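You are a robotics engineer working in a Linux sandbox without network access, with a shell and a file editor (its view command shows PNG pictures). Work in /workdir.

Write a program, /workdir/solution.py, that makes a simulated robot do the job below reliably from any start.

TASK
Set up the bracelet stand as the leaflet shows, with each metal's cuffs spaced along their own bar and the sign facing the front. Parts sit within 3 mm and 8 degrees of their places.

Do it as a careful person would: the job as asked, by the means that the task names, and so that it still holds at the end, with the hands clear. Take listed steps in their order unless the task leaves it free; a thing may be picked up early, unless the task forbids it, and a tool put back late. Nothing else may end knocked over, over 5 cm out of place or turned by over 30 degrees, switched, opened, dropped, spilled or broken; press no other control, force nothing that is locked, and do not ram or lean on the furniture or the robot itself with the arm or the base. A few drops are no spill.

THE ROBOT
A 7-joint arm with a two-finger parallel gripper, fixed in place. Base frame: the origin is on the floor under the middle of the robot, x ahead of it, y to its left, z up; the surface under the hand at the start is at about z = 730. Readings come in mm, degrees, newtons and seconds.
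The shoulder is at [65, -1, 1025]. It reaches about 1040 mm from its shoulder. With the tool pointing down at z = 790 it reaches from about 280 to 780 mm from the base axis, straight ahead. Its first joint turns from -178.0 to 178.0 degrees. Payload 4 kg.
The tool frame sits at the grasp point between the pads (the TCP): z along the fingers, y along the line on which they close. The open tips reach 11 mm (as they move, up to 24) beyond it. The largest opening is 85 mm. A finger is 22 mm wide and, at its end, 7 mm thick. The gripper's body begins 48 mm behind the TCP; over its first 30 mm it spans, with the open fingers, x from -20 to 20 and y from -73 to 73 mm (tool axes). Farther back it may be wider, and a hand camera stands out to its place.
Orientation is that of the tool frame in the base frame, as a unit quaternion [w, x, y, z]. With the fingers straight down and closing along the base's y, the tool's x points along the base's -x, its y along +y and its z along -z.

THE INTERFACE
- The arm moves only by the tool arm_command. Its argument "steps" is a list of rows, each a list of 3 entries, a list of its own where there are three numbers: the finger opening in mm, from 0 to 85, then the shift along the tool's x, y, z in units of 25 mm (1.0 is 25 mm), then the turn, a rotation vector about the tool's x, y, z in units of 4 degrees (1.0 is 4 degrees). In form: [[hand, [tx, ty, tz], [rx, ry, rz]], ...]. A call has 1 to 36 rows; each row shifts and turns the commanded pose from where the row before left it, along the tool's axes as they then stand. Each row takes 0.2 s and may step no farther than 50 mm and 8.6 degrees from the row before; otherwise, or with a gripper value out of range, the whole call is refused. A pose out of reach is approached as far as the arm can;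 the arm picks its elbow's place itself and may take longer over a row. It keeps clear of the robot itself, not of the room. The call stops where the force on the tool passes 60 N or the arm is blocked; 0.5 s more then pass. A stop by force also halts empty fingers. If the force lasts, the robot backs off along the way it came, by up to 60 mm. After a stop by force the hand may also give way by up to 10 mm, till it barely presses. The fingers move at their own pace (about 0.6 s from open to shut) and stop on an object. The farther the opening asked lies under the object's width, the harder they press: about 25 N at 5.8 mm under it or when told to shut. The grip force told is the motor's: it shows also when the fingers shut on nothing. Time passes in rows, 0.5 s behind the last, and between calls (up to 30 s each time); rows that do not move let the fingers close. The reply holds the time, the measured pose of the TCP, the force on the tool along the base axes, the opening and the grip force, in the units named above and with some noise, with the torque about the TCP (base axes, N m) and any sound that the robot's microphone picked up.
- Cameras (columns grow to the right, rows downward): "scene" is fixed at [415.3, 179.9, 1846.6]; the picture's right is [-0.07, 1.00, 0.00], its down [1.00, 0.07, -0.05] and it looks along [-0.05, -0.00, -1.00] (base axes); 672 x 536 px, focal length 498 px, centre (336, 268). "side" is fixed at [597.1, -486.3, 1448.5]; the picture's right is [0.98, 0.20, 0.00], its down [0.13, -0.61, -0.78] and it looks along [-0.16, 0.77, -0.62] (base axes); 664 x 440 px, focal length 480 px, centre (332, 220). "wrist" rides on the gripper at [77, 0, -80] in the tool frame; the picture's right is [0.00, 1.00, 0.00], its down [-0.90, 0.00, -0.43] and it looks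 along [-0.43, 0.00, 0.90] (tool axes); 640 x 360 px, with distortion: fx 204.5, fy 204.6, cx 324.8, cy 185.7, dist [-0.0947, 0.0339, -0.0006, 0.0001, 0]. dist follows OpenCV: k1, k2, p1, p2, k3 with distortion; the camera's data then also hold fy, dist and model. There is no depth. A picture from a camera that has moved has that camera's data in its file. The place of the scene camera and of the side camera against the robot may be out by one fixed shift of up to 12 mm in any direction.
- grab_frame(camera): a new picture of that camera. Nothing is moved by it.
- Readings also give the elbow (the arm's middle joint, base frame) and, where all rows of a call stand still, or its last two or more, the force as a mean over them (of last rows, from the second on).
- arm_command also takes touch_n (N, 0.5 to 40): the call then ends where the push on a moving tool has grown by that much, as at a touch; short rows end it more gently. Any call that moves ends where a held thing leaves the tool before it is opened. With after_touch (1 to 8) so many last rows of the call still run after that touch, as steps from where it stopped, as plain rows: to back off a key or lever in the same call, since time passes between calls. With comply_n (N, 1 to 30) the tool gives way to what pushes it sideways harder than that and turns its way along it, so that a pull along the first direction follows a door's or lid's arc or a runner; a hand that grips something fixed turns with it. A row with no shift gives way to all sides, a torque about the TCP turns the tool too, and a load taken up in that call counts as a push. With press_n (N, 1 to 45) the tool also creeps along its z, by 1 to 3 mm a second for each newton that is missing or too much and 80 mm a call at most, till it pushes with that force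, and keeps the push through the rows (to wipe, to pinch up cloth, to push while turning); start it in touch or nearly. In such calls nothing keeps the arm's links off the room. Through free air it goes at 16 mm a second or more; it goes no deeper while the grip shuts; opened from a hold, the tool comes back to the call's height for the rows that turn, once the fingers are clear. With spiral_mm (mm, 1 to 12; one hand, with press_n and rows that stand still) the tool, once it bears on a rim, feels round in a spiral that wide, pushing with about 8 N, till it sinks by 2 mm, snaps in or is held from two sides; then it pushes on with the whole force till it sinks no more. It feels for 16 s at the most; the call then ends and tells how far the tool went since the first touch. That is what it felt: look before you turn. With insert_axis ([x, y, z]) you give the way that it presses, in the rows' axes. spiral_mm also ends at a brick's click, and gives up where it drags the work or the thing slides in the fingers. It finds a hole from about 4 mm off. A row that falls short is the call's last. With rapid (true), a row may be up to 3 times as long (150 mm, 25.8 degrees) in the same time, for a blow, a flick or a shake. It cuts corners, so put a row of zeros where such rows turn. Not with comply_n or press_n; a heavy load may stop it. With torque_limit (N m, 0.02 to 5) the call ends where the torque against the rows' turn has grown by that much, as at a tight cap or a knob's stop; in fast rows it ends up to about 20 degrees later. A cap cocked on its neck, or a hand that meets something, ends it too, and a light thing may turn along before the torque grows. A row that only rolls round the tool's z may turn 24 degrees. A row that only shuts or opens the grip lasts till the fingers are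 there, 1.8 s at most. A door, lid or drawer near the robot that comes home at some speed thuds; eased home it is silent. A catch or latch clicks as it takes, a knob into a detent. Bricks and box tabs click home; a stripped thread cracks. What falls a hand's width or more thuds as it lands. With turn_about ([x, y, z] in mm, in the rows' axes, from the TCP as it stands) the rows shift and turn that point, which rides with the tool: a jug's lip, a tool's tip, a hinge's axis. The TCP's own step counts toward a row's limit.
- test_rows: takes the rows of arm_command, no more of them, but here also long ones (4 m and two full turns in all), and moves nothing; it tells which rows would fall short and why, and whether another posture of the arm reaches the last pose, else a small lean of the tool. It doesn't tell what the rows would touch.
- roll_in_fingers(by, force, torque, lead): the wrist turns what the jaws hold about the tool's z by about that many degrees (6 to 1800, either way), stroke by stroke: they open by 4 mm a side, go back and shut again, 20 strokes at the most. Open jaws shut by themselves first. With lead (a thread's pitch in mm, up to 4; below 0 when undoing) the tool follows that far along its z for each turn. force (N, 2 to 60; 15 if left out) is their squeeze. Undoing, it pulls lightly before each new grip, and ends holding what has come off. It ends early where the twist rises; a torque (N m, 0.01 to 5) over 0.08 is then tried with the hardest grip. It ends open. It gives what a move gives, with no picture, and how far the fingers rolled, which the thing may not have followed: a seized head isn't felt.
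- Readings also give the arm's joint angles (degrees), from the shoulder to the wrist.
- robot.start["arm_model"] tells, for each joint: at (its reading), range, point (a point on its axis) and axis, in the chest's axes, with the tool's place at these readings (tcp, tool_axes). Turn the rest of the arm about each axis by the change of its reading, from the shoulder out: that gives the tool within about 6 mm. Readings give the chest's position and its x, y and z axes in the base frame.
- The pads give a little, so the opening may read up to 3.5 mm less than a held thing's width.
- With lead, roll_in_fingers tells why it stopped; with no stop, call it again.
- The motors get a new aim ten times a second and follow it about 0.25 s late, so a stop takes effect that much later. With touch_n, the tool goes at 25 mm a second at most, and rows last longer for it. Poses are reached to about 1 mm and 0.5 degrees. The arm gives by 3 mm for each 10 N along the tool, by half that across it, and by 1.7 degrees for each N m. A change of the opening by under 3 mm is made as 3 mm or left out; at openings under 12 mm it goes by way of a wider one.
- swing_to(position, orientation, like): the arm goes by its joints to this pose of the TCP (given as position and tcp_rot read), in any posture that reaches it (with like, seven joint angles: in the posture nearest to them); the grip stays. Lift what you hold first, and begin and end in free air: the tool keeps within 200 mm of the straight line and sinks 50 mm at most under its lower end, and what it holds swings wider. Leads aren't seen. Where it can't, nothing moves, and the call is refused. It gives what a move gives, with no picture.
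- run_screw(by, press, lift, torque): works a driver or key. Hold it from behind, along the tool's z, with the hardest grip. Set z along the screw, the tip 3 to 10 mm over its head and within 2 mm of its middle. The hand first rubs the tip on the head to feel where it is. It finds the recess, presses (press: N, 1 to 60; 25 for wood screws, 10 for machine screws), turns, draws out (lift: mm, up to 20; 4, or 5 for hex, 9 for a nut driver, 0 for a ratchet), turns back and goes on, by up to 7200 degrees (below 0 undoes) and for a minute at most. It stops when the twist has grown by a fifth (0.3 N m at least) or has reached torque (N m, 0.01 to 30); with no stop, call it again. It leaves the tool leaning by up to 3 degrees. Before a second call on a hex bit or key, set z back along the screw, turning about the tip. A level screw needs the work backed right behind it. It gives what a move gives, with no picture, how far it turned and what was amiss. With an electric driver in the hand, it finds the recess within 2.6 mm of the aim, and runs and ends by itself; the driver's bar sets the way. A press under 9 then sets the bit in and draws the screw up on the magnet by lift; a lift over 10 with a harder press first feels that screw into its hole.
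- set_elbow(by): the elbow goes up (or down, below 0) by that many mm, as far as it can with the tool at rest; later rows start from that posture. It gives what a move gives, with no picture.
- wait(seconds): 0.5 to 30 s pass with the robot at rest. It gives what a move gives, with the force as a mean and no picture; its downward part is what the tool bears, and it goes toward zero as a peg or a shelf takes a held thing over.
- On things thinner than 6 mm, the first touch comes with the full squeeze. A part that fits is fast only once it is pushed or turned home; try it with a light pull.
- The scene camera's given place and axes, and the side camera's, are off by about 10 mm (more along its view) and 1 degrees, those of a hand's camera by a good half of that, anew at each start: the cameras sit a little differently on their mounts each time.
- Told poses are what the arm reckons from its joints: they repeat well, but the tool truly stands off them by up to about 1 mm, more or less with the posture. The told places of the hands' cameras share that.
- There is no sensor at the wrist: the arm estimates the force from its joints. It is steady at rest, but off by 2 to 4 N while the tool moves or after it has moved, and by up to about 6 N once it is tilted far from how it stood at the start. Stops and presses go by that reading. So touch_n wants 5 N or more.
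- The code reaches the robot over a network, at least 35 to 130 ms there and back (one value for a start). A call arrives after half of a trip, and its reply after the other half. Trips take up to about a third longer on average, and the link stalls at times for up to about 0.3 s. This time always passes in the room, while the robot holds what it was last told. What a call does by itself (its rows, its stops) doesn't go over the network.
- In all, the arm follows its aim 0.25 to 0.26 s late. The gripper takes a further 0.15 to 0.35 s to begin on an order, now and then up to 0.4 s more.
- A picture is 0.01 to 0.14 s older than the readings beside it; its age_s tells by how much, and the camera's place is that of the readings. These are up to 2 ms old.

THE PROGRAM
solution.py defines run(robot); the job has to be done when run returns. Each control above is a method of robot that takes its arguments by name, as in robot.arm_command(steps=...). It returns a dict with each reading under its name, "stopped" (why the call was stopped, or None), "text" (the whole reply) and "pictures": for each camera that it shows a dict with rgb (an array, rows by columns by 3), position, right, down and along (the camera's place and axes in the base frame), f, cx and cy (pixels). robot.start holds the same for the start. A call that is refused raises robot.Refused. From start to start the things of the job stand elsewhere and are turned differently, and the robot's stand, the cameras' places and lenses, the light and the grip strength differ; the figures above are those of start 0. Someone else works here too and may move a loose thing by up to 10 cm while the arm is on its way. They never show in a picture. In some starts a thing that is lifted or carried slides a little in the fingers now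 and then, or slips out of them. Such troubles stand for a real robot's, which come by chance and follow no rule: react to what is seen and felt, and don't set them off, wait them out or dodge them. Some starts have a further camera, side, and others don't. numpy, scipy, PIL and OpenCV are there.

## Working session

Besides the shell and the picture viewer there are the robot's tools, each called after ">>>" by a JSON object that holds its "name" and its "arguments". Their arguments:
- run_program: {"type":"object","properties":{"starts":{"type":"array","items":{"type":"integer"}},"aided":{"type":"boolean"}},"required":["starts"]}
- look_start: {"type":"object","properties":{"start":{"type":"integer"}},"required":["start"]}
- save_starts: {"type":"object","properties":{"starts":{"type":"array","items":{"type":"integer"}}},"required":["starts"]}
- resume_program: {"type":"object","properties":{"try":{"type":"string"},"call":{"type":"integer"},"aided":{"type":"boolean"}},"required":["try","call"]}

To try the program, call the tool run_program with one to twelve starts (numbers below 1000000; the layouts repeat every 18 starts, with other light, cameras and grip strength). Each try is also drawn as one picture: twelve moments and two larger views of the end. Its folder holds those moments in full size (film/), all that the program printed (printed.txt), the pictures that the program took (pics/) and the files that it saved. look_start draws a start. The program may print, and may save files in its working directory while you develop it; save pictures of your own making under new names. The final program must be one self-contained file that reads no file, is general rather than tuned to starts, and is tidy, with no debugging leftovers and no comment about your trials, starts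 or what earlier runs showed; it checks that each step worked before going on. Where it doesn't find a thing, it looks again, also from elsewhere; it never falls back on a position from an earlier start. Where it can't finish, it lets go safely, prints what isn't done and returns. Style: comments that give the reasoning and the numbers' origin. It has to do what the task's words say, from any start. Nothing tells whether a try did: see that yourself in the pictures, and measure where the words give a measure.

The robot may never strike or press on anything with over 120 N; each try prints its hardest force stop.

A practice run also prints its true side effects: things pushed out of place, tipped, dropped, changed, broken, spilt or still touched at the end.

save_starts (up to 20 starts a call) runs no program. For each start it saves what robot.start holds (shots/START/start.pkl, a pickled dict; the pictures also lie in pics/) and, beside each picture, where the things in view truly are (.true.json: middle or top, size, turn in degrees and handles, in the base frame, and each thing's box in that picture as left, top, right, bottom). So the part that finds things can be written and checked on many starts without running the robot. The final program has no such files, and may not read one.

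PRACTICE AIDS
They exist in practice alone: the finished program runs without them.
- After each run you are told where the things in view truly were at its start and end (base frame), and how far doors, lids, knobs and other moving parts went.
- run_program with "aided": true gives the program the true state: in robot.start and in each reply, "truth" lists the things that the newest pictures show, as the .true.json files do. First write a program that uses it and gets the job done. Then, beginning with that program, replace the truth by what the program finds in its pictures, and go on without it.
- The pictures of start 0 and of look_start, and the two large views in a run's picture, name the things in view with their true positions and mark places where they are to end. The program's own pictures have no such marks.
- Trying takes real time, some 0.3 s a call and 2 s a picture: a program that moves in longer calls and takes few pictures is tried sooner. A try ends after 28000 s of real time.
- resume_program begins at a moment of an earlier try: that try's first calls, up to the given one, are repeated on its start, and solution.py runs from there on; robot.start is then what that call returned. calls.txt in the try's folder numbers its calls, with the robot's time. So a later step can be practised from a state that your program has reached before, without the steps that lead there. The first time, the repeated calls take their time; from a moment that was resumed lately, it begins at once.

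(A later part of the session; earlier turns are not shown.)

```bash
cd /workdir && cat src/d_*.py src/e_*.py
```

```text
# ---------------------------------------------------------------- the arm

class Arm:
    """Kinematics and motion, in the robot's frame."""

    def __init__(self, robot):
        self.robot, self.reading = robot, robot.start
        model = robot.start["arm_model"]
        chest = pose(robot.start["chest position"], np.transpose(robot.start["chest axes"]))
        self.zero, self.limits = np.array(model["at"]), np.array(model["range"])
        self.points = apply(chest, model["point"])
        self.axes = unit(np.array(model["axis"]) @ chest[:3, :3].T)
        axes = Rotation.from_matrix(np.transpose(model["tool_axes"])).as_matrix()
        self.tool_at_zero = chest @ pose(model["tcp"], axes)
        self.wrist_length = np.linalg.norm(self.points[5] - self.tool_at_zero[:3, 3])
        self.tool = pose(robot.start["position"], self.tool_at_zero[:3, :3])
        self.opening = 85

    @property
    def width(self):
        return self.reading["gripper_width"]

    def note(self, reading):
        w, x, y, z = reading["tcp_rot"]
        self.reading = reading
        self.tool = pose(reading["position"], Rotation.from_quat([x, y, z, w]).as_matrix())

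    def forward(self, joints):
        """The tool's pose at these joint angles, and a point and the direction of each axis."""
        T, points, axes = np.eye(4), [], []
        for point, axis, angle in zip(self.points, self.axes, joints - self.zero):
            points.append(apply(T, point))
            axes.append(T[:3, :3] @ axis)
            R = turn(axis, angle)[:3, :3]
            T = T @ pose(point - R @ point, R)
        return T @ self.tool_at_zero, np.array(points), np.array(axes)

    def solve(self, T):
        """Joint angles for T with the elbow up (third joint at zero), limits aside; or None."""
        wrist = apply(T, (0, 0, -self.wrist_length)) - self.points[0]
        swing = np.degrees(np.arctan2(wrist[1], wrist[0]))
        yaw = np.degrees(np.arctan2(T[1, 1], T[0, 1])) + 90
        joints, free = np.array([swing, 30, 0, 90, 0, 60, yaw - swing]), [0, 1, 3, 4, 5, 6]
        for _ in range(25):
            now, points, axes = self.forward(joints)
            spin = cv2.Rodrigues(T[:3, :3] @ now[:3, :3].T)[0].ravel()
            error = np.r_[T[:3, 3] - now[:3, 3], 300 * spin]
            if np.linalg.norm(error) < 0.05:
                return (joints + 180) % 360 - 180
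            J = np.vstack([np.cross(axes, now[:3, 3] - points).T, 300 * axes.T])[:, free]
            step = np.degrees(np.linalg.solve(J.T @ J + 50 * np.eye(6), J.T @ error))
            joints[free] += step * min(1, 25 / np.abs(step).max())
        return None

    def posture(self, T, spare=1):
        """Joint angles for T, if it is reached with that share of the usual room to the limits."""
        joints = self.solve(T)
        if joints is None:
            return None
        low, high = (self.limits + spare * np.outer([10, 10, 0, 0, 60, 6, 15], (1, -1))).T
        low[3], low[5] = 22, 4 + 6 * spare           # elbow and wrist stay bent
        return joints if np.all((low <= joints) & (joints <= high)) else None

    def face(self, azimuth):
        """Takes up a plain posture high over the table: elbow up, camera away from the base."""
        for radius, height, tilt in itertools.product((470, 530), (330, 390), (0, 15)):
            T = turn(Z, azimuth) @ shift(radius, 0, TABLE_HEIGHT + height) @ hand_down(0, tilt)
            x, y, z, w = Rotation.from_matrix(T[:3, :3]).as_quat().tolist()
            try:
                self.note(self.robot.swing_to(position=T[:3, 3].tolist(), orientation=[w, x, y, z],
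                                              like=self.solve(T).tolist()))
            except self.robot.Refused:
                continue
            return not self.reading["stopped"]
        return False

    def send(self, poses, **options):
        """One row for each pose. Returns why the arm stopped on the way, or None.

        Rows start from the measured pose, which makes up for the friction that has left the tool
        some tenths of a mm beside its last aim.
        """
        for first in range(0, len(poses), 36):
            path = ([self.tool] + poses)[first:first + 37]
            twists = [to_twist(inverse(a) @ b) for a, b in zip(path, path[1:])]
            rows = [[self.opening, (t[:3] / 25).tolist(), (t[3:] / 4).tolist()] for t in twists]
            self.note(self.robot.arm_command(steps=rows, **options))
            if self.reading["stopped"]:
                break
        return self.reading["stopped"]

    def follow(self, path, step, **options):
        """Goes through the poses of path by up to step mm a row, starting and ending gently."""
        path = [self.tool] + list(path)
        rows_needed = [max(d / step, a / min(7, step / 4), 1e-6)
                       for d, a in (apart(a, b) for a, b in zip(path, path[1:]))]
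        marks = np.r_[0, np.cumsum(rows_needed)]
        ramp = 3 if step > 12 else 1
        count = next(n for n in itertools.count(1)
                     if sum(min(k + 1, n - k, ramp) for k in range(n)) >= marks[-1] * ramp)
        speeds = np.array([min(k + 1, count - k, ramp) for k in range(count)], float)
        poses = []
        for mark in np.cumsum(speeds) / speeds.sum() * marks[-1]:
            k = min(np.searchsorted(marks, mark), len(path) - 1) - 1
            poses.append(between(path[k], path[k + 1], (mark - marks[k]) / rows_needed[k]))
        return self.send(poses, **options)

    def raise_elbow(self):
        """Rows that turn the wrist let the elbow drift aside; the plans count on it being up."""
        if abs(self.reading["joint angles"][2]) > 25:
            self.note(self.robot.set_elbow(by=60))

    def set_fingers(self, opening):
        self.opening = float(opening)
        return self.send([self.tool])


# ---------------------------------------------------------------- the bench

class Bench:
    """What is known of the table, and looks and moves in the stand's frame."""

    def __init__(self, robot):
        self.robot, self.arm = robot, Arm(robot)
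        self.told_mount = inverse(self.arm.tool) @ told_pose(robot.start["pictures"]["wrist"])
        self.mount_error = np.eye(4)
        self.frame = self.surveyed_frame = None      # the stand's frame in the robot's
        self.things = []
        self.held = self.grip = None                 # the part in the fingers, and how it was taken
        self.in_hand = self.as_seen = None           # its pose in the tool, and as the camera has it
        self.load = self.way_out = None              # points that it takes up; the tool's first path

    @property
    def tool(self):
        return inverse(self.frame) @ self.arm.tool

    @property
    def mount(self):
        return self.told_mount @ self.mount_error

    def solids(self, but=()):
        """The solids of all loose things whose places are known."""
        if self.held:
            self.held.T = self.tool @ self.in_hand
        return [s for thing in self.things if thing not in but for s in thing.solids()]

    def obstacles(self, but=()):
        return self.solids(but) + FIXTURES.solids + SURROUNDINGS

    # ------------------------------------------------------------ looking

    def picture(self, camera="wrist"):
        picture = self.robot.grab_frame(camera=camera)["pictures"][camera]
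        if camera == "wrist":                        # fresher than the reading after the last move
            self.arm.tool = told_pose(picture) @ inverse(self.told_mount)
        return picture

    def view(self, picture, tool=None):
        """The hand camera's picture in the stand's frame; with tool, the view it would have there."""
        if tool is None:
            tool = inverse(self.frame) @ told_pose(picture) @ inverse(self.told_mount)
        fingers = [s.moved(tool) for s in hand_solids(round(self.arm.width))]
        return View(picture, tool @ self.mount, fingers)

    def look(self):
        """Takes a picture, and sets the frame right for this spot by the fixed things in it.

        The tool truly stands up to 1 mm off its told pose, and differently in each posture.
        """
        picture = self.picture()
        self.frame = self.surveyed_frame
        T = fit(FIXTURES, np.eye(4), [self.view(picture)], self.solids(),
                (0.7, 0.7, 0.7, 0.1, 0.1, 0.1), self.tool, (3, 2, 1.5))[0]
        self.frame = self.surveyed_frame @ T
        return self.view(picture)

    def viewpoint(self, target, distance, yaw, tilt=0):
        """The tool's pose that has the target a little over the picture's middle, off the fingers."""
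        T = hand_down(yaw, tilt)
        return pose(target - apply(T @ self.mount, distance * unit(np.array([0, -0.15, 1])))) @ T

    def calibrate(self, pictures, mount_too=True):
        """Finds the frame and the camera's error on its mount together, from the fixed things.

        Each picture may also be off by a shift of its own, the arm's error in that posture.
        Returns the share of the edge points that ended on edges.
        """
        count = len(pictures)
        mount = np.repeat((8, 1) if mount_too else (0.01, 0.01), 3)
        sigma = np.r_[20, 20, 3, 0.1, 0.1, 3, mount, np.full(3 * count, 0.4)]
        unknown, start, mount_start = np.zeros(len(sigma)), self.surveyed_frame, self.mount_error
        self.frame = start
        for reach in (12, 9, 6, 4, 2.5, 1.5, 1.5):
            gains, offsets, seen = [], [], 0
            for k, picture in enumerate(pictures):
                view = self.view(picture)
                view.camera = shift(*-unknown[12 + 3 * k:15 + 3 * k]) @ view.camera
                rows = view.outline(FIXTURES, np.eye(4))
                rows = rows[view.unhidden(rows[:, :3], self.solids() + FIXTURES.solids)]
                found, offset, gain = view.match(rows, reach)
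                points, gain = rows[found, :3], gain[found]
                gains.append(np.hstack([twist_gain(points, gain, np.eye(4)),
                                        -twist_gain(points, gain, view.camera),
                                        np.kron(np.eye(count)[k], gain)]))
                offsets.append(offset[found])
                seen += len(rows)
            offsets = np.concatenate(offsets)
            unknown += robust_step(np.vstack(gains), offsets, sigma, unknown, reach)
            self.frame = self.surveyed_frame = start @ from_twist(unknown[:6])
            self.mount_error = mount_start @ from_twist(unknown[6:12])
        return np.sum(np.abs(offsets) < 1) / max(seen, 1)

    # ------------------------------------------------------------ moving

    def posture(self, T, spare=1):
        return self.arm.posture(self.frame @ T, spare)

    def room(self, poses, opening, obstacles, load=(), spacing=8):
        """The least clearance of the hand, and of the points that it carries, at these poses."""
        points = np.vstack([hand_skin(round(opening), spacing), *load])
        return min(clearance(apply(T, points), obstacles) for T in poses)

    def fingers_hold(self, grip):
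        """The pads give, so that the opening reads up to 3.5 mm less than what they hold."""
        gone = "left the tool" in (self.arm.reading["stopped"] or "")
        return not gone and -4.5 < self.arm.width - grip.width < 2

    def move(self, path, step, touch=None):
        """Goes through the poses of path; with touch (N), returns whether it met something."""
        options = {"touch_n": touch} if touch else {}
        stopped = self.arm.follow([self.frame @ T for T in path], step, **options)
        if self.held and not self.fingers_hold(self.grip):
            part, self.held = self.held, None
            part.T, part.lost = self.tool @ self.in_hand, True
            raise Trouble(f"the {part.name} slipped out of the fingers")
        if stopped and not touch:
            raise Trouble(f"the arm stopped on its way: {stopped}")
        return bool(stopped)

    def raised(self, T, height):
        """T lifted to that height, or as near it as the arm reaches, and the joint angles there.

        Far out, the arm gets higher with the fingers pointing outwards.
        """
        lift, origin = max(height - T[2, 3], 0), pose(T[:3, 3])
        outwards = unit(np.cross(T[:3, 3] - inverse(self.frame)[:3, 3], Z))
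        for less, tilt in itertools.product(np.arange(0, lift, 15), (0, 8, 16, 24)):
            if tilt < (lift - less) / 2:
                lifted = up(lift - less) @ origin @ turn(outwards, tilt) @ inverse(origin) @ T
                joints = self.posture(lifted, spare=0.3)
                if joints is not None:
                    return lifted, joints
        return T, self.arm.solve(self.frame @ T)

    def route(self, goal, opening):
        """Up, across and down to goal: the lowest such way that is clear, or None.

        The way across is even in the joint angles, so the wrist never turns the wrong way round.
        Empty fingers change to the opening on it, so they need room both before and after that.
        """
        obstacles = self.obstacles([self.held])
        openings, load = ([self.arm.width], [self.load]) if self.held else ([self.arm.width, opening], [])

        def room_at(poses):
            return min(self.room(poses, width, obstacles, load) for width in openings)

        best = (5, None)                             # less room than 5 mm is no way at all
        for height in range(int(min(self.tool[2, 3], goal[2, 3])), 420, 15):
            (a, joints_a), (b, joints_b) = self.raised(self.tool, height), self.raised(goal, height)
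            if joints_a is None or joints_b is None:
                break
            count = 2 + int(np.dot(apart(a, b), (1, 3)) / 20)
            across = [inverse(self.frame) @ self.arm.forward(joints)[0]
                      for joints in np.linspace(joints_a, joints_b, count)[1:-1]]
            room = room_at([a, b])
            if room > best[0]:
                room = min(room, room_at([a, *across]))
            if room > best[0]:
                best = (room, [a, *across, b, goal])
            if room >= 15:                           # covers the corners that the arm cuts
                break
        return best[1]

    def travel(self, goal, opening=0):
        """Takes the hand to goal, with a halt over the start and over the goal."""
        route = self.route(goal, opening)
        if route is None:
            raise Trouble("there is no clear way for the hand")
        lifted, *across, _ = route
        step = 30 if self.held else 45
        if apart(lifted, self.tool)[0] > 3:
            self.move([lifted], step)
        self.arm.opening = float(opening)
        self.move(across, step)
        if apart(goal, self.tool)[0] > 3:
            self.move([goal], step)
        self.arm.raise_elbow()

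    def visit(self, viewpoints):
        """Travels to the first of the viewpoints that it can get to; tells if there was one."""
        obstacles = self.obstacles()
        clear = (T for T in viewpoints if self.posture(T) is not None
                 and self.room([up(height) @ T for height in (0, 40, 80)], 85, obstacles) > 15)
        for T in itertools.islice(clear, 6):
            try:
                self.travel(T, 85)
                return True
            except Trouble:
                log('  visit fails', T[:3, 3], self.arm.reading['stopped'])  # DBG
                if self.arm.reading["stopped"]:      # it met something that is not known: keep away
                    self.arm.follow([up(40) @ self.arm.tool], 12)
                    break
        return False
```

```bash
cd /workdir && cat src/f_*.py
```

```text
# ---------------------------------------------------------------- the parts

# The tool's pose in the part's frame, the part's thickness there, and the opening around it.
Grip = collections.namedtuple("Grip", "T width opening")

TILTS = (0, 10, -10, 18, -18, 26, -26, 34, -34, 45, -45, 39, -39, 51, -51)
CORNERS = ((1, -1), (-1, 1), (-1, -1), (1, 1))


def pinch(frame, tips, tilt, width, spare=12):
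    """Closes along the frame's y, coming down its z, with the middle of the tips at that point."""
    return Grip(frame @ pose(tips) @ hand_down(0, tilt) @ up(-tip_reach(width)), width, width + spare)


def flat_pinches(frames, width, height, asides=(0,)):
    """Grips on something so high that lies flat about the frames' origins.

    The lowest corner of the 22 mm wide tips stays 1.5 mm over what it lies on. Taken with the
    hand leaning by 45 degrees one way, it stands upright when the hand leans the other way.
    """
    return [pinch(frame, (0.2 * tilt + aside, 0, 11 * np.sin(np.radians(abs(tilt))) + 1.5 - height / 2),
                  tilt, width) for aside in asides for tilt in TILTS for frame in frames]


def lying(axis):
    """The two turns that lay a flat part, with its faces across this axis (x or y), on either face."""
    return [turn(np.cross(axis, Z), angle) for angle in (90, -90)]


def corner_first(place, corner, leans):
    """The way of a tenon into a slot that has only half a mm to spare on each side.

    The part leans, so that one corner of the tenon is lowest. That corner dips in 2 mm short of
    the slot's corner and slides there, a little too far: the arm gives, and the slot's walls set
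    the place. Then the part comes upright about that corner.
    """
    tip = apply(place, corner)
    sx, sy = np.sign(tip[:2] - place[:2, 3])
    mouth = 0 if over(BOARD, *tip[:2]) else HOLDER_TOP

    def at(share, aside, depth):
        lean = turn(Y, sx * leans[0] * share) @ turn(X, -sy * leans[1] * share)
        return shift(tip[0] + sx * aside, tip[1] + sy * aside, mouth - depth) @ lean @ pose(-tip) @ place

    return [at(1, -2, -28), at(1, -2, -5), at(1, -2, 2), at(1, 1.2, 2.5), at(0, 0.8, 3.5), at(0, 0, 4.5)]


def straight_down(place, heights=(40, 10, 0.8)):
    return [up(height) @ place for height in heights]


class Thing:
    """Something loose on the table. T is its pose or, while it is lost, where it was last."""

    def __init__(self, name, shape, T=None):
        self.name, self.shape, self.T, self.lost = name, shape, T, T is None
        self.cached = (None, [])

    def solids(self):
        if not self.lost and self.cached[0] is not self.T:
            self.cached = (self.T, [s.moved(self.T) for s in self.shape.solids])
        return [] if self.lost else self.cached[1]


class Part(Thing):
    """A part of the stand. Each kind tells, besides its shape:

    twins: the turns that it may as well have in its place;
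    play, seated_play: how far it may be off along and about its own axes, when it stands as in
        the kit and when it is in its place;
    axis, leans: its axis (a plate's normal), and how that may lean, the likely leans first;
    spins, fine_spins: its turns about the axis that change its outline much, or only in detail;
    stances: the spins that set one of its edges on the ground;
    racks, lies: its places in the kit, and its turns when laid on the table, for changing grips;
    grips(T): the ways to hold it when it is at T, the best first;
    ways_out(T): paths that may lift it clear;
    way_in(place, attempt): its poses from over a place to where it is let go.
    """
    twins, spins, stances, fine_spins, racks = HALF_TURN, (0,), (0,), (0,), ()
    seated_play = (0.5, 0.5, 2, 1, 1, 1)
    wall = None                                      # points that show its metal, if that matters
    push = 8                                         # N, at which its way in is given up
    caught = 6                                       # mm short of its place, it can only drop home
    snug = 0                                         # mm of room that its place lacks for any grip
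    overlook = 55                                    # mm over the grip, the part shows past the tips

    def __init__(self, name, T=None):
        super().__init__(name, self.shape, T)
        self.metal = self.colour = None              # its tint as first seen, and as last seen
        self.stood_at = T                            # its last pose out of the hand
        self.begun = False
        self.failed = []                             # poses of the tool that did not get hold of it

    def slack(self):
        """Once it is out of the kit's order, one picture adds little to those that found it."""
        return self.play if lean_of(self.T[:3, 2]) < 3 else (0.7, 0.7, 0.7, 1, 1, 1)

    def ways_out(self, T):
        return [[up(self.overlook) @ T]]

    def off(self, place):
        """By how many mm and degrees it misses that place."""
        middle = pose(self.shape.middle)
        return min((apart(self.T @ twin @ middle, place @ middle) for twin in self.shape.twins),
                   key=lambda miss: miss[1])

    def is_at(self, place):
        """The task allows 3 mm and 8 degrees; the rest is for the error of the measurement."""
        return not self.lost and np.all(np.less(self.off(place), (2.5, 6)))


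class Side(Part):
    shape, twins, play, overlook, push = SIDE, (np.eye(4),), (1.5, 1.5, 1, 1, 1, 1), 72, 22
    axis, spins, lies = X, range(0, 360, 6), lying(X)
    stances = (0, 28, -28, 90, -90, 154, -154, 180)
    leans = ((90, 83, 97, 76, 104), (0, 180, 9, 171), (17, 163), (*range(25, 70, 7), *range(113, 158, 7)))

    def grips(self, T):
        # On the middle step, near over the centre of mass; the high step passes under the palm.
        grips = [pinch(shift(0, 12, 76) @ turn(Z, yaw), (0, 0, 0), tilt, 9, 13)
                 for tilt in TILTS for yaw in (90, -90)]
        # Lying, it fits between the fingers only across its high step and across its low end.
        for site, width in ((shift(0, 58, 112), 54), (shift(0, -76, 35) @ turn(X, 90), 70)):
            grips += flat_pinches([site @ face @ half for face in self.lies for half in HALF_TURN], width, 9)
        return grips

    def way_in(self, place, attempt):
        if lean_of(place[:3, 2]) > 5:
            return straight_down(place)
        sx, sy = CORNERS[attempt % 4]
        return corner_first(place, (4.5 * sx, 60 * sy, -TAB_DEPTH), (6, 3)) + [place]


class Bar(Part):
    shape, twins, play, seated_play = BAR, BAR.twins, (3, 3, 0.5, 6, 0.3, 2), (2, 0.5, 2, 1, 1, 0.3)
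    axis, fine_spins, lies = X, range(0, 90, 15), (np.eye(4),)
    leans = ((90, 84), (78, 71, 64), (56, 48, 40, 30, 20))

    def grips(self, T):
        # Off the middle towards the camera, which then has the near end in view. If it has
        # rolled, the hand leans in the end so that the square ends meet their notches.
        frames = [roll @ half for roll in levelled(T, X) for half in HALF_TURN]
        grips = [pinch(frame, (along, 0, -6), tilt, 2 * BAR_RADIUS, 14) for tilt in TILTS[:7]
                 for along in (25, 50, 0, -50, 80, -80) for frame in frames]
        # Close beside another bar, only its square ends leave room for the fingers.
        return grips + [pinch(frame, (along, 0, -6), 0, BAR_END, 7) for along in (107, -107) for frame in frames]

    def way_in(self, place, attempt):
        # The notches' chamfers lead it in across; lengthwise the velvet has 1.5 mm to spare.
        return straight_down(shift((0, 1.5, -1.5, 3, -3)[attempt % 5], 0, 0) @ place, (45, 20, 0.3))


class Cuff(Part):
    shape, twins, snug, overlook = CUFF, HALF_TURN, 2, 62
    play, seated_play = (3, 0.3, 0.3, 0.5, 2, 4), (2, 1, 0.5, 3, 2, 3)
    axis, fine_spins, lies = X, range(0, 360, 20), [np.eye(4)] + lying(X)
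    leans = ((0, 90, 76), (15, 30, 45, 60))
    racks = [shift(u, v, RAIL_TOP + CUFF_WALL - CUFF_RADIUS) for v in RACK_V for u in RACK_PLACES]
    wall = CUFF_RADIUS * np.array([heading(90, angle) for angle in range(-30, 211, 6)])

    def grips(self, T):
        # Edge to edge on the front of the arc: over the top the fingers would meet the bar.
        grips = [pinch(turn(Z, yaw), (-26 + 0.45 * min(tilt, 0), 0, -8 - 0.25 * abs(tilt)), tilt, CUFF_WIDTH)
                 for yaw in (90, -90) for tilt in (0, 5, -5, 10, -10, 15, 20, 25, 30)]
        # Rolled, it is taken edge to edge wherever the hand gets at its wall.
        for tilt, at, yaw in itertools.product((0, 20, -20, 40, -40, 60, -60, 80, -80),
                                               (0, 25, -25, 50, -50, 75, -75, 100, -100), (90, -90)):
            grips.append(pinch(turn(X, at) @ up(CUFF_RADIUS - 1) @ turn(X, tilt) @ turn(Z, yaw),
                               (0, 0, -7), 0, CUFF_WIDTH))
        # Flat or on its back, it is taken across a diameter that keeps clear of its gap.
        spins = [turn(X, angle) for angle in (0, 20, -20, 40, -40)]
        spins += [spin for spin in levelled(T, X) if spin[1, 1] > 0.7]
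        for spin in spins:
            grips += flat_pinches([spin @ face @ half for face in lying(X) for half in HALF_TURN],
                                  2 * CUFF_RADIUS, CUFF_WIDTH)
        return grips

    def ways_out(self, T):
        # Rolled on a rail or bar, it is first lifted till that is at its centre, then drawn off.
        return super().ways_out(T) + [[up(lift) @ T, up(lift) @ T @ up(38), up(self.overlook) @ T @ up(38)]
                                      for lift in (23, 15)]

    def way_in(self, place, attempt):
        # The gap passes the bar with 3 mm to spare on either side. Let go, the cuff settles by
        # half a mm to the front, where it was held.
        aside = shift(0, (0, 2.5, -2.5, 5, -5)[attempt % 5], 0)
        return straight_down(aside @ place, (74, 57, 22)) + straight_down(shift(0, 0.5, 0) @ place, (12, 0.3))


class Post(Part):
    shape, twins, play, overlook, push = POST, POST.twins, (3, 3, 0.5, 0.5, 0.5, 0.01), 66, 22
    axis, fine_spins, lies = Z, range(0, 90, 15), (np.eye(4),)
    leans = ((0,), (68, 80, 92, 104), (14, 28, 42, 56, 116, 130))

    def grips(self, T):
        spins = levelled(T, Z) + [turn(Z, yaw) for yaw in range(0, 360, 15)]
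        return [pinch(spin, (0, 0, 14 + 0.2 * abs(tilt)), tilt, 16.6, 20) for tilt in TILTS
                for spin in spins[:2 if lean_of(T[:3, 2]) > 15 else None]]

    def way_in(self, place, attempt):
        if not over(BOARD, *place[:2, 3]):
            return straight_down(place)
        # The peg may be turned by 4 degrees at most; later attempts try to either side.
        sx, sy = CORNERS[attempt % 4]
        turned = place @ turn(Z, (0, 4, -4, 8, -8)[attempt % 5])
        return corner_first(turned, (6.9 * sx, 6.9 * sy, -PEG_DEPTH), (6, 6)) + [turned]


class Ring(Part):
    shape, play, seated_play = RING, (3, 3, 0.3, 0.3, 0.3, 0.01), (0.3, 0.3, 1, 1, 1, 0.01)
    twins = [turn(Z, angle) @ flip for angle in range(0, 360, 15) for flip in RING.twins]
    axis, leans, lies, caught = Z, ((0, 35, 60, 90),), (np.eye(4),), 30
    wall = 11 * np.array([heading(angle) for angle in range(0, 360, 10)])

    def off(self, place):
        return apart(self.T, place)[0], 90 - abs(90 - lean_of(self.T[:3, 2]))

    def grips(self, T):
        # A leaning ring is taken across its level diameter.
        frames = self.twins if abs(T[2, 2]) > 0.97 else [
            spin @ flip for spin in levelled(T, Z) for flip in RING.twins]
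        return flat_pinches(frames, 22, RING_HEIGHT, (0, -5, 5))

    def way_in(self, place, attempt):
        return straight_down(place, (85 - place[2, 3], 68 - place[2, 3], 0.5))


class Sign(Part):
    shape, twins, play, push, caught = SIGN, (np.eye(4),), (1.5, 1, 1, 1.5, 0.5, 1), 22, 2.5
    axis, spins, lies = Y, range(0, 180, 8), lying(Y)
    leans, stances = ((0, 90, 80, 10), (19, 30, 40, 50, 60, 70)), (0, 90)
    # A lying sign cannot be taken by its faces: it is first stood on end in its holder.
    racks = [shift(*SIGN_HOLDER, MAT_Z) @ half @ stance for half in HALF_TURN for stance in (
        np.eye(4), shift(-21, 0, 70) @ turn(Y, 90), shift(21, 0, 70) @ turn(Y, -90))]

    def grips(self, T):
        # By its top edge, between two cuffs: the copper cuffs hang only 10 mm behind it.
        grips = [pinch(half, (along + 0.5 * tilt, 0, 42 - 7 + 0.1 * abs(tilt)), tilt, 6, 7)
                 for tilt in (0, 4, -4, 8, -8, 12, -12, 16, -16) for along in (27.5, -27.5) for half in HALF_TURN]
        grips += [pinch(half, (-np.sign(tilt) * 52, 0, 26), tilt, 6) for tilt in TILTS[9:] for half in HALF_TURN]
        return grips + flat_pinches([shift(along, 0, 21) @ face @ half for along in (0, 30, -30)
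                                     for face in self.lies for half in HALF_TURN], 42, 6)

    def way_in(self, place, attempt):
        if abs(place[2, 1]) > 0.5:
            return straight_down(place)
        # In the stand the knuckles would meet the front bar any deeper, so it drops the rest.
        corners = [(x, y, z) for x in (70, -70) for y in (-3, 3) for z in (0, 42)]
        lowest = sorted(corners, key=lambda corner: np.round(apply(place, corner)[[2, 1]]).tolist())
        return corner_first(place, lowest[attempt % 2], (2, 3))
```

```bash
cd /workdir && cat src/g_*.py src/h_*.py
```

```text
# ---------------------------------------------------------------- finding things

WORK_AREA = np.array([(-530, -180), (595, 405)])     # the table, as far back as the arm reaches
LETTERS = 0.012
GOOD_FIT = 0.5       # share of edge points on edges: 0.6 to 1 where a part is, under 0.3 on bare ground


def near_views(bench, target, distance, yaw, tilt=0):
    """Viewpoints onto target, those most like the one asked for first."""
    choices = itertools.product(range(-180, 180, 15), range(-40, 50, 10), (0, 30, 60, 120))
    for by, new_tilt, farther in sorted(choices, key=lambda c: abs(c[0]) / 2 + abs(c[1] - tilt) + c[2] / 2):
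        yield bench.viewpoint(target, distance + farther, yaw + by, new_tilt)


def look_around(bench, target, distance, yaws):
    """Views of target from these sides, or from as near them as the arm gets."""
    return [bench.look() for yaw in yaws if bench.visit(near_views(bench, target, distance, yaw, -15))]


def find_stand(bench):
    """Sets the frame to some mm. Returns a picture from high over the base board."""
    arm, pictures = bench.arm, bench.robot.start["pictures"]
    frame = find_mat(pictures.values())
    azimuth = np.degrees(np.arctan2(arm.tool[1, 3], arm.tool[0, 3]))
    if not any(arm.face(share * azimuth) for share in (1, 0.7, 0.3)):
        raise Stuck("the arm does not get into its working posture")
    for azimuth in (0, 45, 0, -45):
        if frame is None and arm.face(azimuth):      # the arm may have hidden the mat: look past it
            frame = find_mat([bench.picture(camera) for camera in pictures])
    if frame is None:
        raise Stuck("the mat with the kit is not to be seen")
    bench.frame = bench.surveyed_frame = frame
    bench.visit(near_views(bench, BOARD[0], 430, 90))
    picture = bench.picture()
    closer = find_mat([picture])
    if closer is not None and apart(closer, frame)[0] < 60:
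        bench.frame = bench.surveyed_frame = closer
    return picture


def tour(bench, aside=0):
    """Pictures of the whole work area. They differ widely in direction, which is what tells the
    camera's error on its mount from an error in the stand's place."""
    pictures = []
    for u, v, yaw, tilt in ((-240, 30, 90, 0), (-90, 150, 170, -10), (-20, -60, 180, -20),
                            (110, 170, 90, 30), (340, 170, 45, 20), (440, 20, 45, 25),
                            (250, -70, 0, -10)):
        if bench.visit(near_views(bench, (u + aside, v, MAT_Z), 270, yaw + aside, tilt)):
            pictures.append(bench.picture())
    return pictures


def find_leaflet(bench, leaflet, views):
    """It stands behind the board, and the hand has to keep clear of it."""
    for view in views:
        view.explain(bench.solids([leaflet]))
    turns = [turn(Z, yaw) for yaw in range(-20, 21, 2)]
    fits = [fit(LEAFLET, T, views, [], (20, 20, 3, 1, 0.2, 4), reaches=(9, 6, 4, 2.5))
            for T in scan(LEAFLET, turns, views, [], (-90, 270, 100), (135, 455, 115), 5, 4)]
    leaflet.T = max(fits, key=lambda result: result[1])[0]


def refit(bench, part, views, T, sigma, **options):
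    """Fits the part from T. Returns the pose, the share of its edge points that fit, their number."""
    return fit(part.shape, T, views, bench.solids([part]) + FIXTURES.solids, sigma, **options)


def settled(part, T):
    """T set exactly upright or flat on the ground, if it is that to within the error of a fit."""
    axis, middle = T[:3, :3] @ part.axis, apply(T, part.shape.middle)
    off = (lean_of(axis) + 45) % 90 - 45
    level = pose(middle) @ turn(unit(np.cross(axis, Z)), off) @ pose(-middle) @ T
    points = apply(level, part.shape.skin)
    gap = np.min(points[:, 2] - ground(points[:, 0], points[:, 1]))
    return up(-gap) @ level if abs(gap) < 2.5 and abs(off) < min(12, 200 / part.shape.radius) else T


def candidates(bench, part, views, low, high, leans, count):
    """Poses with the part's middle between low and high, and their likeness, the best first."""
    shape, others = part.shape, bench.solids([part]) + FIXTURES.solids[2:]   # all but mat and board
    for view in views:
        view.explain(others)
    spacing = np.clip(shape.radius / 13, 2.5, 5)
    turns = orientations(part.axis, leans, np.degrees(3 * spacing / shape.radius), part.spins, part.stances)
    found, obstacles = [], bench.obstacles([part])
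    thick = [solid for solid in obstacles if solid.half.min() > 4.5]
    for T in scan(shape, turns, views, thick, low, high, spacing, count):
        close = nearest(views, apply(T, shape.middle), 5)
        T = max((T @ turn(part.axis, spin) for spin in part.fine_spins),
                key=lambda spun: likeness(shape, spun, close, []))
        fitted = refit(bench, part, close, T, (4, 4, 4, 10, 10, 10), axes=pose(shape.middle),
                       reaches=(1.6 * spacing, spacing, 2, 1.5))[0]
        # It has to touch something and reach into nothing, to within the error of such a fit.
        found += [(T, likeness(shape, T, close, others)) for T in (T, fitted)
                  if -8 < clearance(apply(T, shape.edges[:, :3]), obstacles) < 6]
    found.sort(key=lambda result: -result[1])
    middles = [apply(T, shape.middle) for T, _ in found]
    return [result for k, result in enumerate(found)
            if all(np.linalg.norm(middles[k] - better) > 20 for better in middles[:k])]


def confirm(bench, part, T, leans):
    """Looks closely from three sides. If the part is about at T, notes its pose and returns True."""
    shape, middle, last = part.shape, apply(T, part.shape.middle), part.T
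    part.T, part.lost = T, False                     # so that the hand keeps clear of it
    views = look_around(bench, middle, 125 + 0.7 * shape.radius, (90, 210, -30))
    part.T, part.lost = last, True
    for T, _ in candidates(bench, part, views, middle - 12, middle + 12, leans, 3)[:1]:
        others = bench.solids() + FIXTURES.solids[2:]
        fits = [refit(bench, part, views, T @ turn(part.axis, spin), (1, 1, 1, 8, 8, 8),
                      axes=pose(shape.middle), reaches=(3, 2, 1.5))[0] for spin in part.fine_spins]
        T = settled(part, max(fits, key=lambda spun: likeness(shape, spun, views, others)))
        share, alike = refit(bench, part, views, T, None, reaches=())[1], likeness(shape, T, views, others)
        log('  confirm', part.name, to_twist(T), round(share, 2), round(alike, 2), len(views), round(clearance(apply(T, shape.edges[:, :3]), bench.obstacles([part])), 1))  # DBG
        if share > GOOD_FIT and alike > 0.24:        # likeness: over 0.3 if it is there, else under 0.2
            if last is not None:
                T = min((T @ twin for twin in shape.twins), key=lambda twin: apart(twin, last)[1])
            part.T, part.lost = T, False
            part.colour = tint(bench, part, views)
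    return not part.lost


def search(bench, part, views, area, top=140):
    """Seeks the part in the views, first as it likely lies. Tells whether it was found."""
    doubtful = []
    for leans in part.leans:
        found = candidates(bench, part, views, (*area[0], TABLE_Z + 3), (*area[1], top), leans, 24)
        log('  search', part.name, leans, [(*apply(T, part.shape.middle).round().tolist(), round(float(a), 2)) for T, a in found[:4]])  # DBG
        likely = [T for T, alike in found[:2] if alike > 0.26]
        if any(confirm(bench, part, T, leans) for T in likely):
            return True
        doubtful += [(alike, T, leans) for T, alike in found[len(likely):] if alike > 0.15]
    doubtful.sort(key=lambda result: -result[0])
    return any(confirm(bench, part, T, leans) for _, T, leans in doubtful[:3])


def take_stock(bench, spot):
    """Looks around a spot after a trouble, and finds the mat anew: it lies loose. Returns the views."""
    pictures = [view.picture for view in look_around(bench, (*spot[:2], 0), 300, (0, 90, 180, 270))]
    before = bench.surveyed_frame
    share = bench.calibrate(pictures, mount_too=False)
    if share < 0.6:
        bench.surveyed_frame = find_mat(pictures)
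        if bench.surveyed_frame is None or bench.calibrate(pictures, mount_too=False) < 0.6:
            bench.frame = bench.surveyed_frame = before
            raise Stuck("the mat is not where it was")
    log('  stock', round(share, 2), to_twist(inverse(before) @ bench.frame))  # DBG
    for thing in bench.things:
        if thing.T is not None and not over(MAT, *thing.T[:2, 3]):
            thing.T = inverse(bench.frame) @ before @ thing.T
    return [bench.view(picture) for picture in pictures]


def recheck(bench, views):
    """Notes the parts that the views show to have left their places."""
    for part in bench.things:
        if isinstance(part, Part) and not part.lost:
            close = nearest(views, apply(part.T, part.shape.middle), 3)
            _, share, seen = refit(bench, part, close, part.T, (0.7, 0.7, 0.7, 1, 1, 1), reaches=(2, 1.5))
            part.lost = seen > 60 and share < 0.8 * GOOD_FIT
            if share < 0.65 and seen: log('  recheck', part.name, part.T[:3, 3], round(share, 2), seen)  # DBG


def still_at(bench, part, T, views):
    """Whether the lost part is at T after all; notes its pose if so."""
    T, share, seen = refit(bench, part, views, T, part.play)
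    log('  still at', part.name, T[:3, 3], round(share, 2), seen)  # DBG
    return share > GOOD_FIT and seen > 60 and confirm(bench, part, T, [lean_of(T[:3, :3] @ part.axis)])


def find(bench, part):
    """Finds a lost part: where it last stood, around where it was lost, then all over the table."""
    if part.T is not None:
        spot = apply(part.T, part.shape.middle)
        views = take_stock(bench, spot)
        reach = 150 + part.shape.radius / 2
        found = still_at(bench, part, part.stood_at, views) or search(
            bench, part, views, np.clip([spot[:2] - reach, spot[:2] + reach], *WORK_AREA))
        recheck(bench, views)
        if found:
            return
    for aside in (40, -40):
        if search(bench, part, [bench.view(picture) for picture in tour(bench, aside)], WORK_AREA, 80):
            return
    raise Stuck(f"the {part.name} is nowhere to be seen")


def find_all(bench):
    """Finds all lost parts. Where those have the same shape, their metals tell which is which."""
    found = []
    for _ in range(12):
        lost = [part for part in bench.things if part.lost]
        if not lost:
            break
        find(bench, lost[0])
        found.append(lost[0])
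    else:
        raise Stuck("the parts do not stay where they are seen")
    for a, b in itertools.permutations(found, 2):
        if a.shape is b.shape and not any(tints is None for tints in (a.metal, b.metal, a.colour, b.colour)):
            if (a.metal - b.metal) @ (a.colour - b.colour) < 0:
                a.T, a.colour, b.T, b.colour = b.T, b.colour, a.T, a.colour


def tint(bench, part, views):
    """Logs of red over green and of green over blue on the part's outer wall, highlights aside."""
    if part.wall is None:
        return None
    points, colours = apply(part.T, part.wall), [np.zeros((0, 3))]
    outwards = unit(points - part.T[:3, 3])
    for view in nearest(views, part.T[:3, 3], 4):
        facing = (unit(view.eye - points) * outwards).sum(axis=1) > 0.3
        shown = points[facing & view.unhidden(points, bench.solids())]
        colours.append(sample(view.image, view.project(shown)[0]) + 4)
    colours = np.vstack(colours)
    colours = colours[colours.max(axis=1) < 250]
    return np.median(np.log(colours[:, :2] / colours[:, 1:]), axis=0) if len(colours) > 4 else None


def low_look(bench, part, target, others):
    """A list of the view onto target from 25 degrees over the table, from another side than the
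    other views; empty if the hand gets to no such place."""
    solids = bench.solids([part]) + FIXTURES.solids[2:]

    def viewpoints():
        for distance, tilt, yaw in itertools.product((130, 160, 200, 250), (-35, -25, -15), range(0, 360, 15)):
            eye, T = target + distance * heading(yaw, 25), hand_down(yaw, tilt)
            if all(unit(eye - target) @ unit(view.eye - target) < 0.85 for view in others) and not any(
                    solid.hides(target[None], eye, 10)[0] for solid in solids):
                yield pose(eye - (T @ bench.mount)[:3, 3]) @ T

    return [bench.look()] if bench.visit(viewpoints()) else []


def turn_of_peg(bench, post):
    """Fits the square peg of the standing post, which shows under the flange only from low down."""
    views = []
    for _ in range(3):
        views += low_look(bench, post, post.T[:3, 3] - 7 * Z, views)
    T, share, _ = refit(bench, post, views, post.T, post.play)
    if views and share < GOOD_FIT:
        post.lost = True
        raise Trouble("the post is not where it was")
    others = bench.solids([post]) + FIXTURES.solids + [s.moved(T) for s in POST.solids[1:]]
    fits = [fit(PEG, T @ turn(Z, yaw), views, others, (0.2, 0.2, 0.2, 0.1, 0.1, 6), reaches=(2.5, 1.5, 1.5))
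            for yaw in range(0, 90, 10)]
    log('  peg', len(views), round(share, 2), [(round(float(to_twist(f[0])[5] % 90)), round(f[1] * f[2])) for f in fits])  # DBG
    post.T = pose(T[:3, 3], max(fits, key=lambda result: result[1] * result[2])[0][:3, :3])


def lettering(bench, sign, T, views):
    """How much the brightness varies from letter to letter, on the two halves of the front that the
    sign would have at T; None if no view shows that face."""
    x, z = np.meshgrid(np.arange(-50, 50.0), np.r_[10:18, 25:33])
    points = apply(T, np.dstack([x, np.full_like(x, -3), z]))
    best, variation = 0.25, None
    for view in views:
        shown = view.unhidden(points.reshape(-1, 3), bench.solids([sign]) + FIXTURES.solids)
        facing = shown.mean() * unit(view.eye - points[8, 50]) @ -T[:3, 1]
        if facing > best:
            patch = np.log(sample(view.image, view.project(points)[0]).sum(axis=2) + 10)
            detail = np.abs(cv2.blur(patch, (3, 3)) - cv2.blur(patch, (15, 3))) * shown.reshape(x.shape)
            best, variation = facing, [np.median(half) for half in np.split(detail, 2)]
    log('  lettering', round(best, 2), variation and np.round(variation, 4).tolist())  # DBG
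    return variation


def read_sign(bench, sign):
    """Turns the sign's pose so that its lettering is at the front and in the upper half."""
    middle, back = pose(SIGN.middle), np.degrees(np.arctan2(sign.T[1, 1], sign.T[0, 1]))
    views = look_around(bench, apply(sign.T, SIGN.middle), 150, (back, back + 180))
    T, share, _ = refit(bench, sign, views, sign.T, sign.slack())
    if views and share < GOOD_FIT:
        sign.lost = True
        raise Trouble("the sign is not where it was")
    flipped = T @ turn(Z, 180)
    front, rear = (lettering(bench, sign, side, views) for side in (T, flipped))
    if (rear and max(rear) > LETTERS) or (front and max(front) < LETTERS and not rear):
        T, front = flipped, rear
    if front and front[0] > max(LETTERS, front[1]):
        T = T @ middle @ turn(Y, 180) @ inverse(middle)
    sign.T = T
# ---------------------------------------------------------------- planning a move

AMPLE_ROOM = 4
LEAST_ROOM = -1.5                                    # the hand's solids are a little generous
MOST_LEAN = 57                                       # degrees; beyond, the wrist gets near the table

# Take the part with grip, lift it along way_out and set it at place, with so much room for the hand.
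Move = collections.namedtuple("Move", "room grip way_out place")


def backed(tool, distance):
    """The tool drawn upwards in the plane of its pads, so that open fingers slide off a part."""
    closing = tool[:3, 1]
    return pose(distance * unit(Z - closing[2] * closing)) @ tool


def lean_of_hand(tool):
    return lean_of(-tool[:3, 2])


def room_for(bench, grip, way, obstacles):
    """The open hand's clearance along a way that ends at a part, less a little for an awkward pose."""
    joints = [bench.posture(T) for T in (way[-1], way[0])]
    if any(angles is None for angles in joints):
        return -np.inf
    # The tips come close to the ground by design: there they only must not touch it.
    room = bench.room(way[:-1] + [backed(way[-1], 3)], grip.opening, obstacles, spacing=4)
    if room > LEAST_ROOM and bench.room(way[-1:], grip.width, obstacles, spacing=4) < min(room - 1, 0.7):
        return -np.inf
    return min(room, AMPLE_ROOM + 1) - abs(joints[0][6]) / 250 - lean_of_hand(way[-1]) / 200


def choose_place(bench, part, grip, place):
    """The room that this grip has at place, and the twin of place where it has the most."""
    obstacles, best = bench.obstacles([part]), (-np.inf, place)
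    for end in (place @ twin for twin in part.twins):
        if lean_of_hand(end @ grip.T) < MOST_LEAN:
            way = [T @ grip.T for T in part.way_in(end, 0)]
            room = room_for(bench, grip, [backed(way[-1], part.overlook)] + way, obstacles)
            if room > best[0]:
                best = (room, end)
    return best


def choose_way_out(bench, part, T):
    """The first of the part's ways out on which it catches on nothing, or None."""
    obstacles, points = bench.obstacles([part]), part.shape.edges[:, :3]
    allowed = min(clearance(apply(T, points), obstacles), 0) - 1
    for way in part.ways_out(T):
        if all(clearance(apply(on, points), obstacles) > allowed for on in along_path([T] + way, 3)):
            return way
    return None


def choose_move(bench, part, T, place):
    """The first of the part's grips with ample room at T and at place, else the one with the most."""
    obstacles, way_out = bench.obstacles([part]), choose_way_out(bench, part, T)
    best = Move(LEAST_ROOM, None, None, None)
    for grip in part.grips(T) if way_out else ():
        tool = T @ grip.T
        if (lean_of_hand(tool) > MOST_LEAN
                or all(lean_of_hand(place @ twin @ grip.T) > MOST_LEAN for twin in part.twins)
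                or any(np.all(np.less(apart(tool, other), 9)) for other in part.failed)):
            continue
        way = [on @ grip.T for on in way_out[::-1]] + [backed(tool, by) for by in (part.overlook, 20, 0)]
        room = room_for(bench, grip, way, obstacles)
        if room > best.room:
            room_there, end = choose_place(bench, part, grip, place)
            room = min(room, room_there + part.snug)
            if room > best.room:
                best = Move(room, grip, way_out, end)
            if room > AMPLE_ROOM:
                break
    return best if best.grip else None


def parkings(bench, part):
    """Free places in the kit, then poses on clear and level ground, the most open spots first."""
    shape, solids = part.shape, bench.solids([part])
    places = [T for T in part.racks if clearance(apply(T, shape.skin), solids) > 15]
    around = np.array([r * shape.radius * heading(a) for r in (0, 0.5, 1) for a in range(0, 360, 30)])
    spots = []
    for u, v in itertools.product(*map(np.arange, WORK_AREA[0] + 80, WORK_AREA[1], (30, 30))):
        points = around + (u, v, ground(u, v) + 5)
        reach = np.linalg.norm(apply(bench.frame, points[0])[:2])
        if 400 < reach < 650 and over(TABLE, u, v, -shape.radius - 40) and np.ptp(ground(*points.T[:2])) == 0:
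            slots = np.abs(points[:, 0]).max() > SLOT_U - 10 and over(BOARD, u, v) and shape.radius < 50
            spots.append((clearance(points, solids + FIXTURES.solids[2:] + SURROUNDINGS[1:], 90) * (not slots), u, v))
    chosen = []
    for room, u, v in sorted(spots, reverse=True):
        if room > 15 and len(chosen) < 2 and all(np.hypot(u - a, v - b) > 120 for a, b in chosen):
            chosen.append((u, v))
    for (u, v), yaw, lie in itertools.product(chosen, range(0, 360, 45), part.lies):
        T = turn(Z, yaw) @ lie @ pose(-shape.middle)
        places.append(shift(u, v, ground(u, v) - apply(T, shape.skin)[:, 2].min()) @ T)
    return places


def plan(bench, part, place):
    """The part's next move: to place if some grip allows that, else to where it can be taken anew."""
    direct = choose_move(bench, part, part.T, place)
    if direct:
        return direct
    poses = [part.T, *parkings(bench, part), place]
    stops = range(1, len(poses) - 1)

    @functools.lru_cache(maxsize=None)
    def move(start, end):
        return choose_move(bench, part, poses[start], poses[end])

    def leads_on(start, more):
        if not more:
            return move(start, -1)
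        return any(move(start, stop) and leads_on(stop, more - 1) for stop in stops if stop != start)

    for more in (0, 1):
        for stop in stops:
            if move(0, stop) and leads_on(stop, more):
                return move(0, stop)
    return None
```

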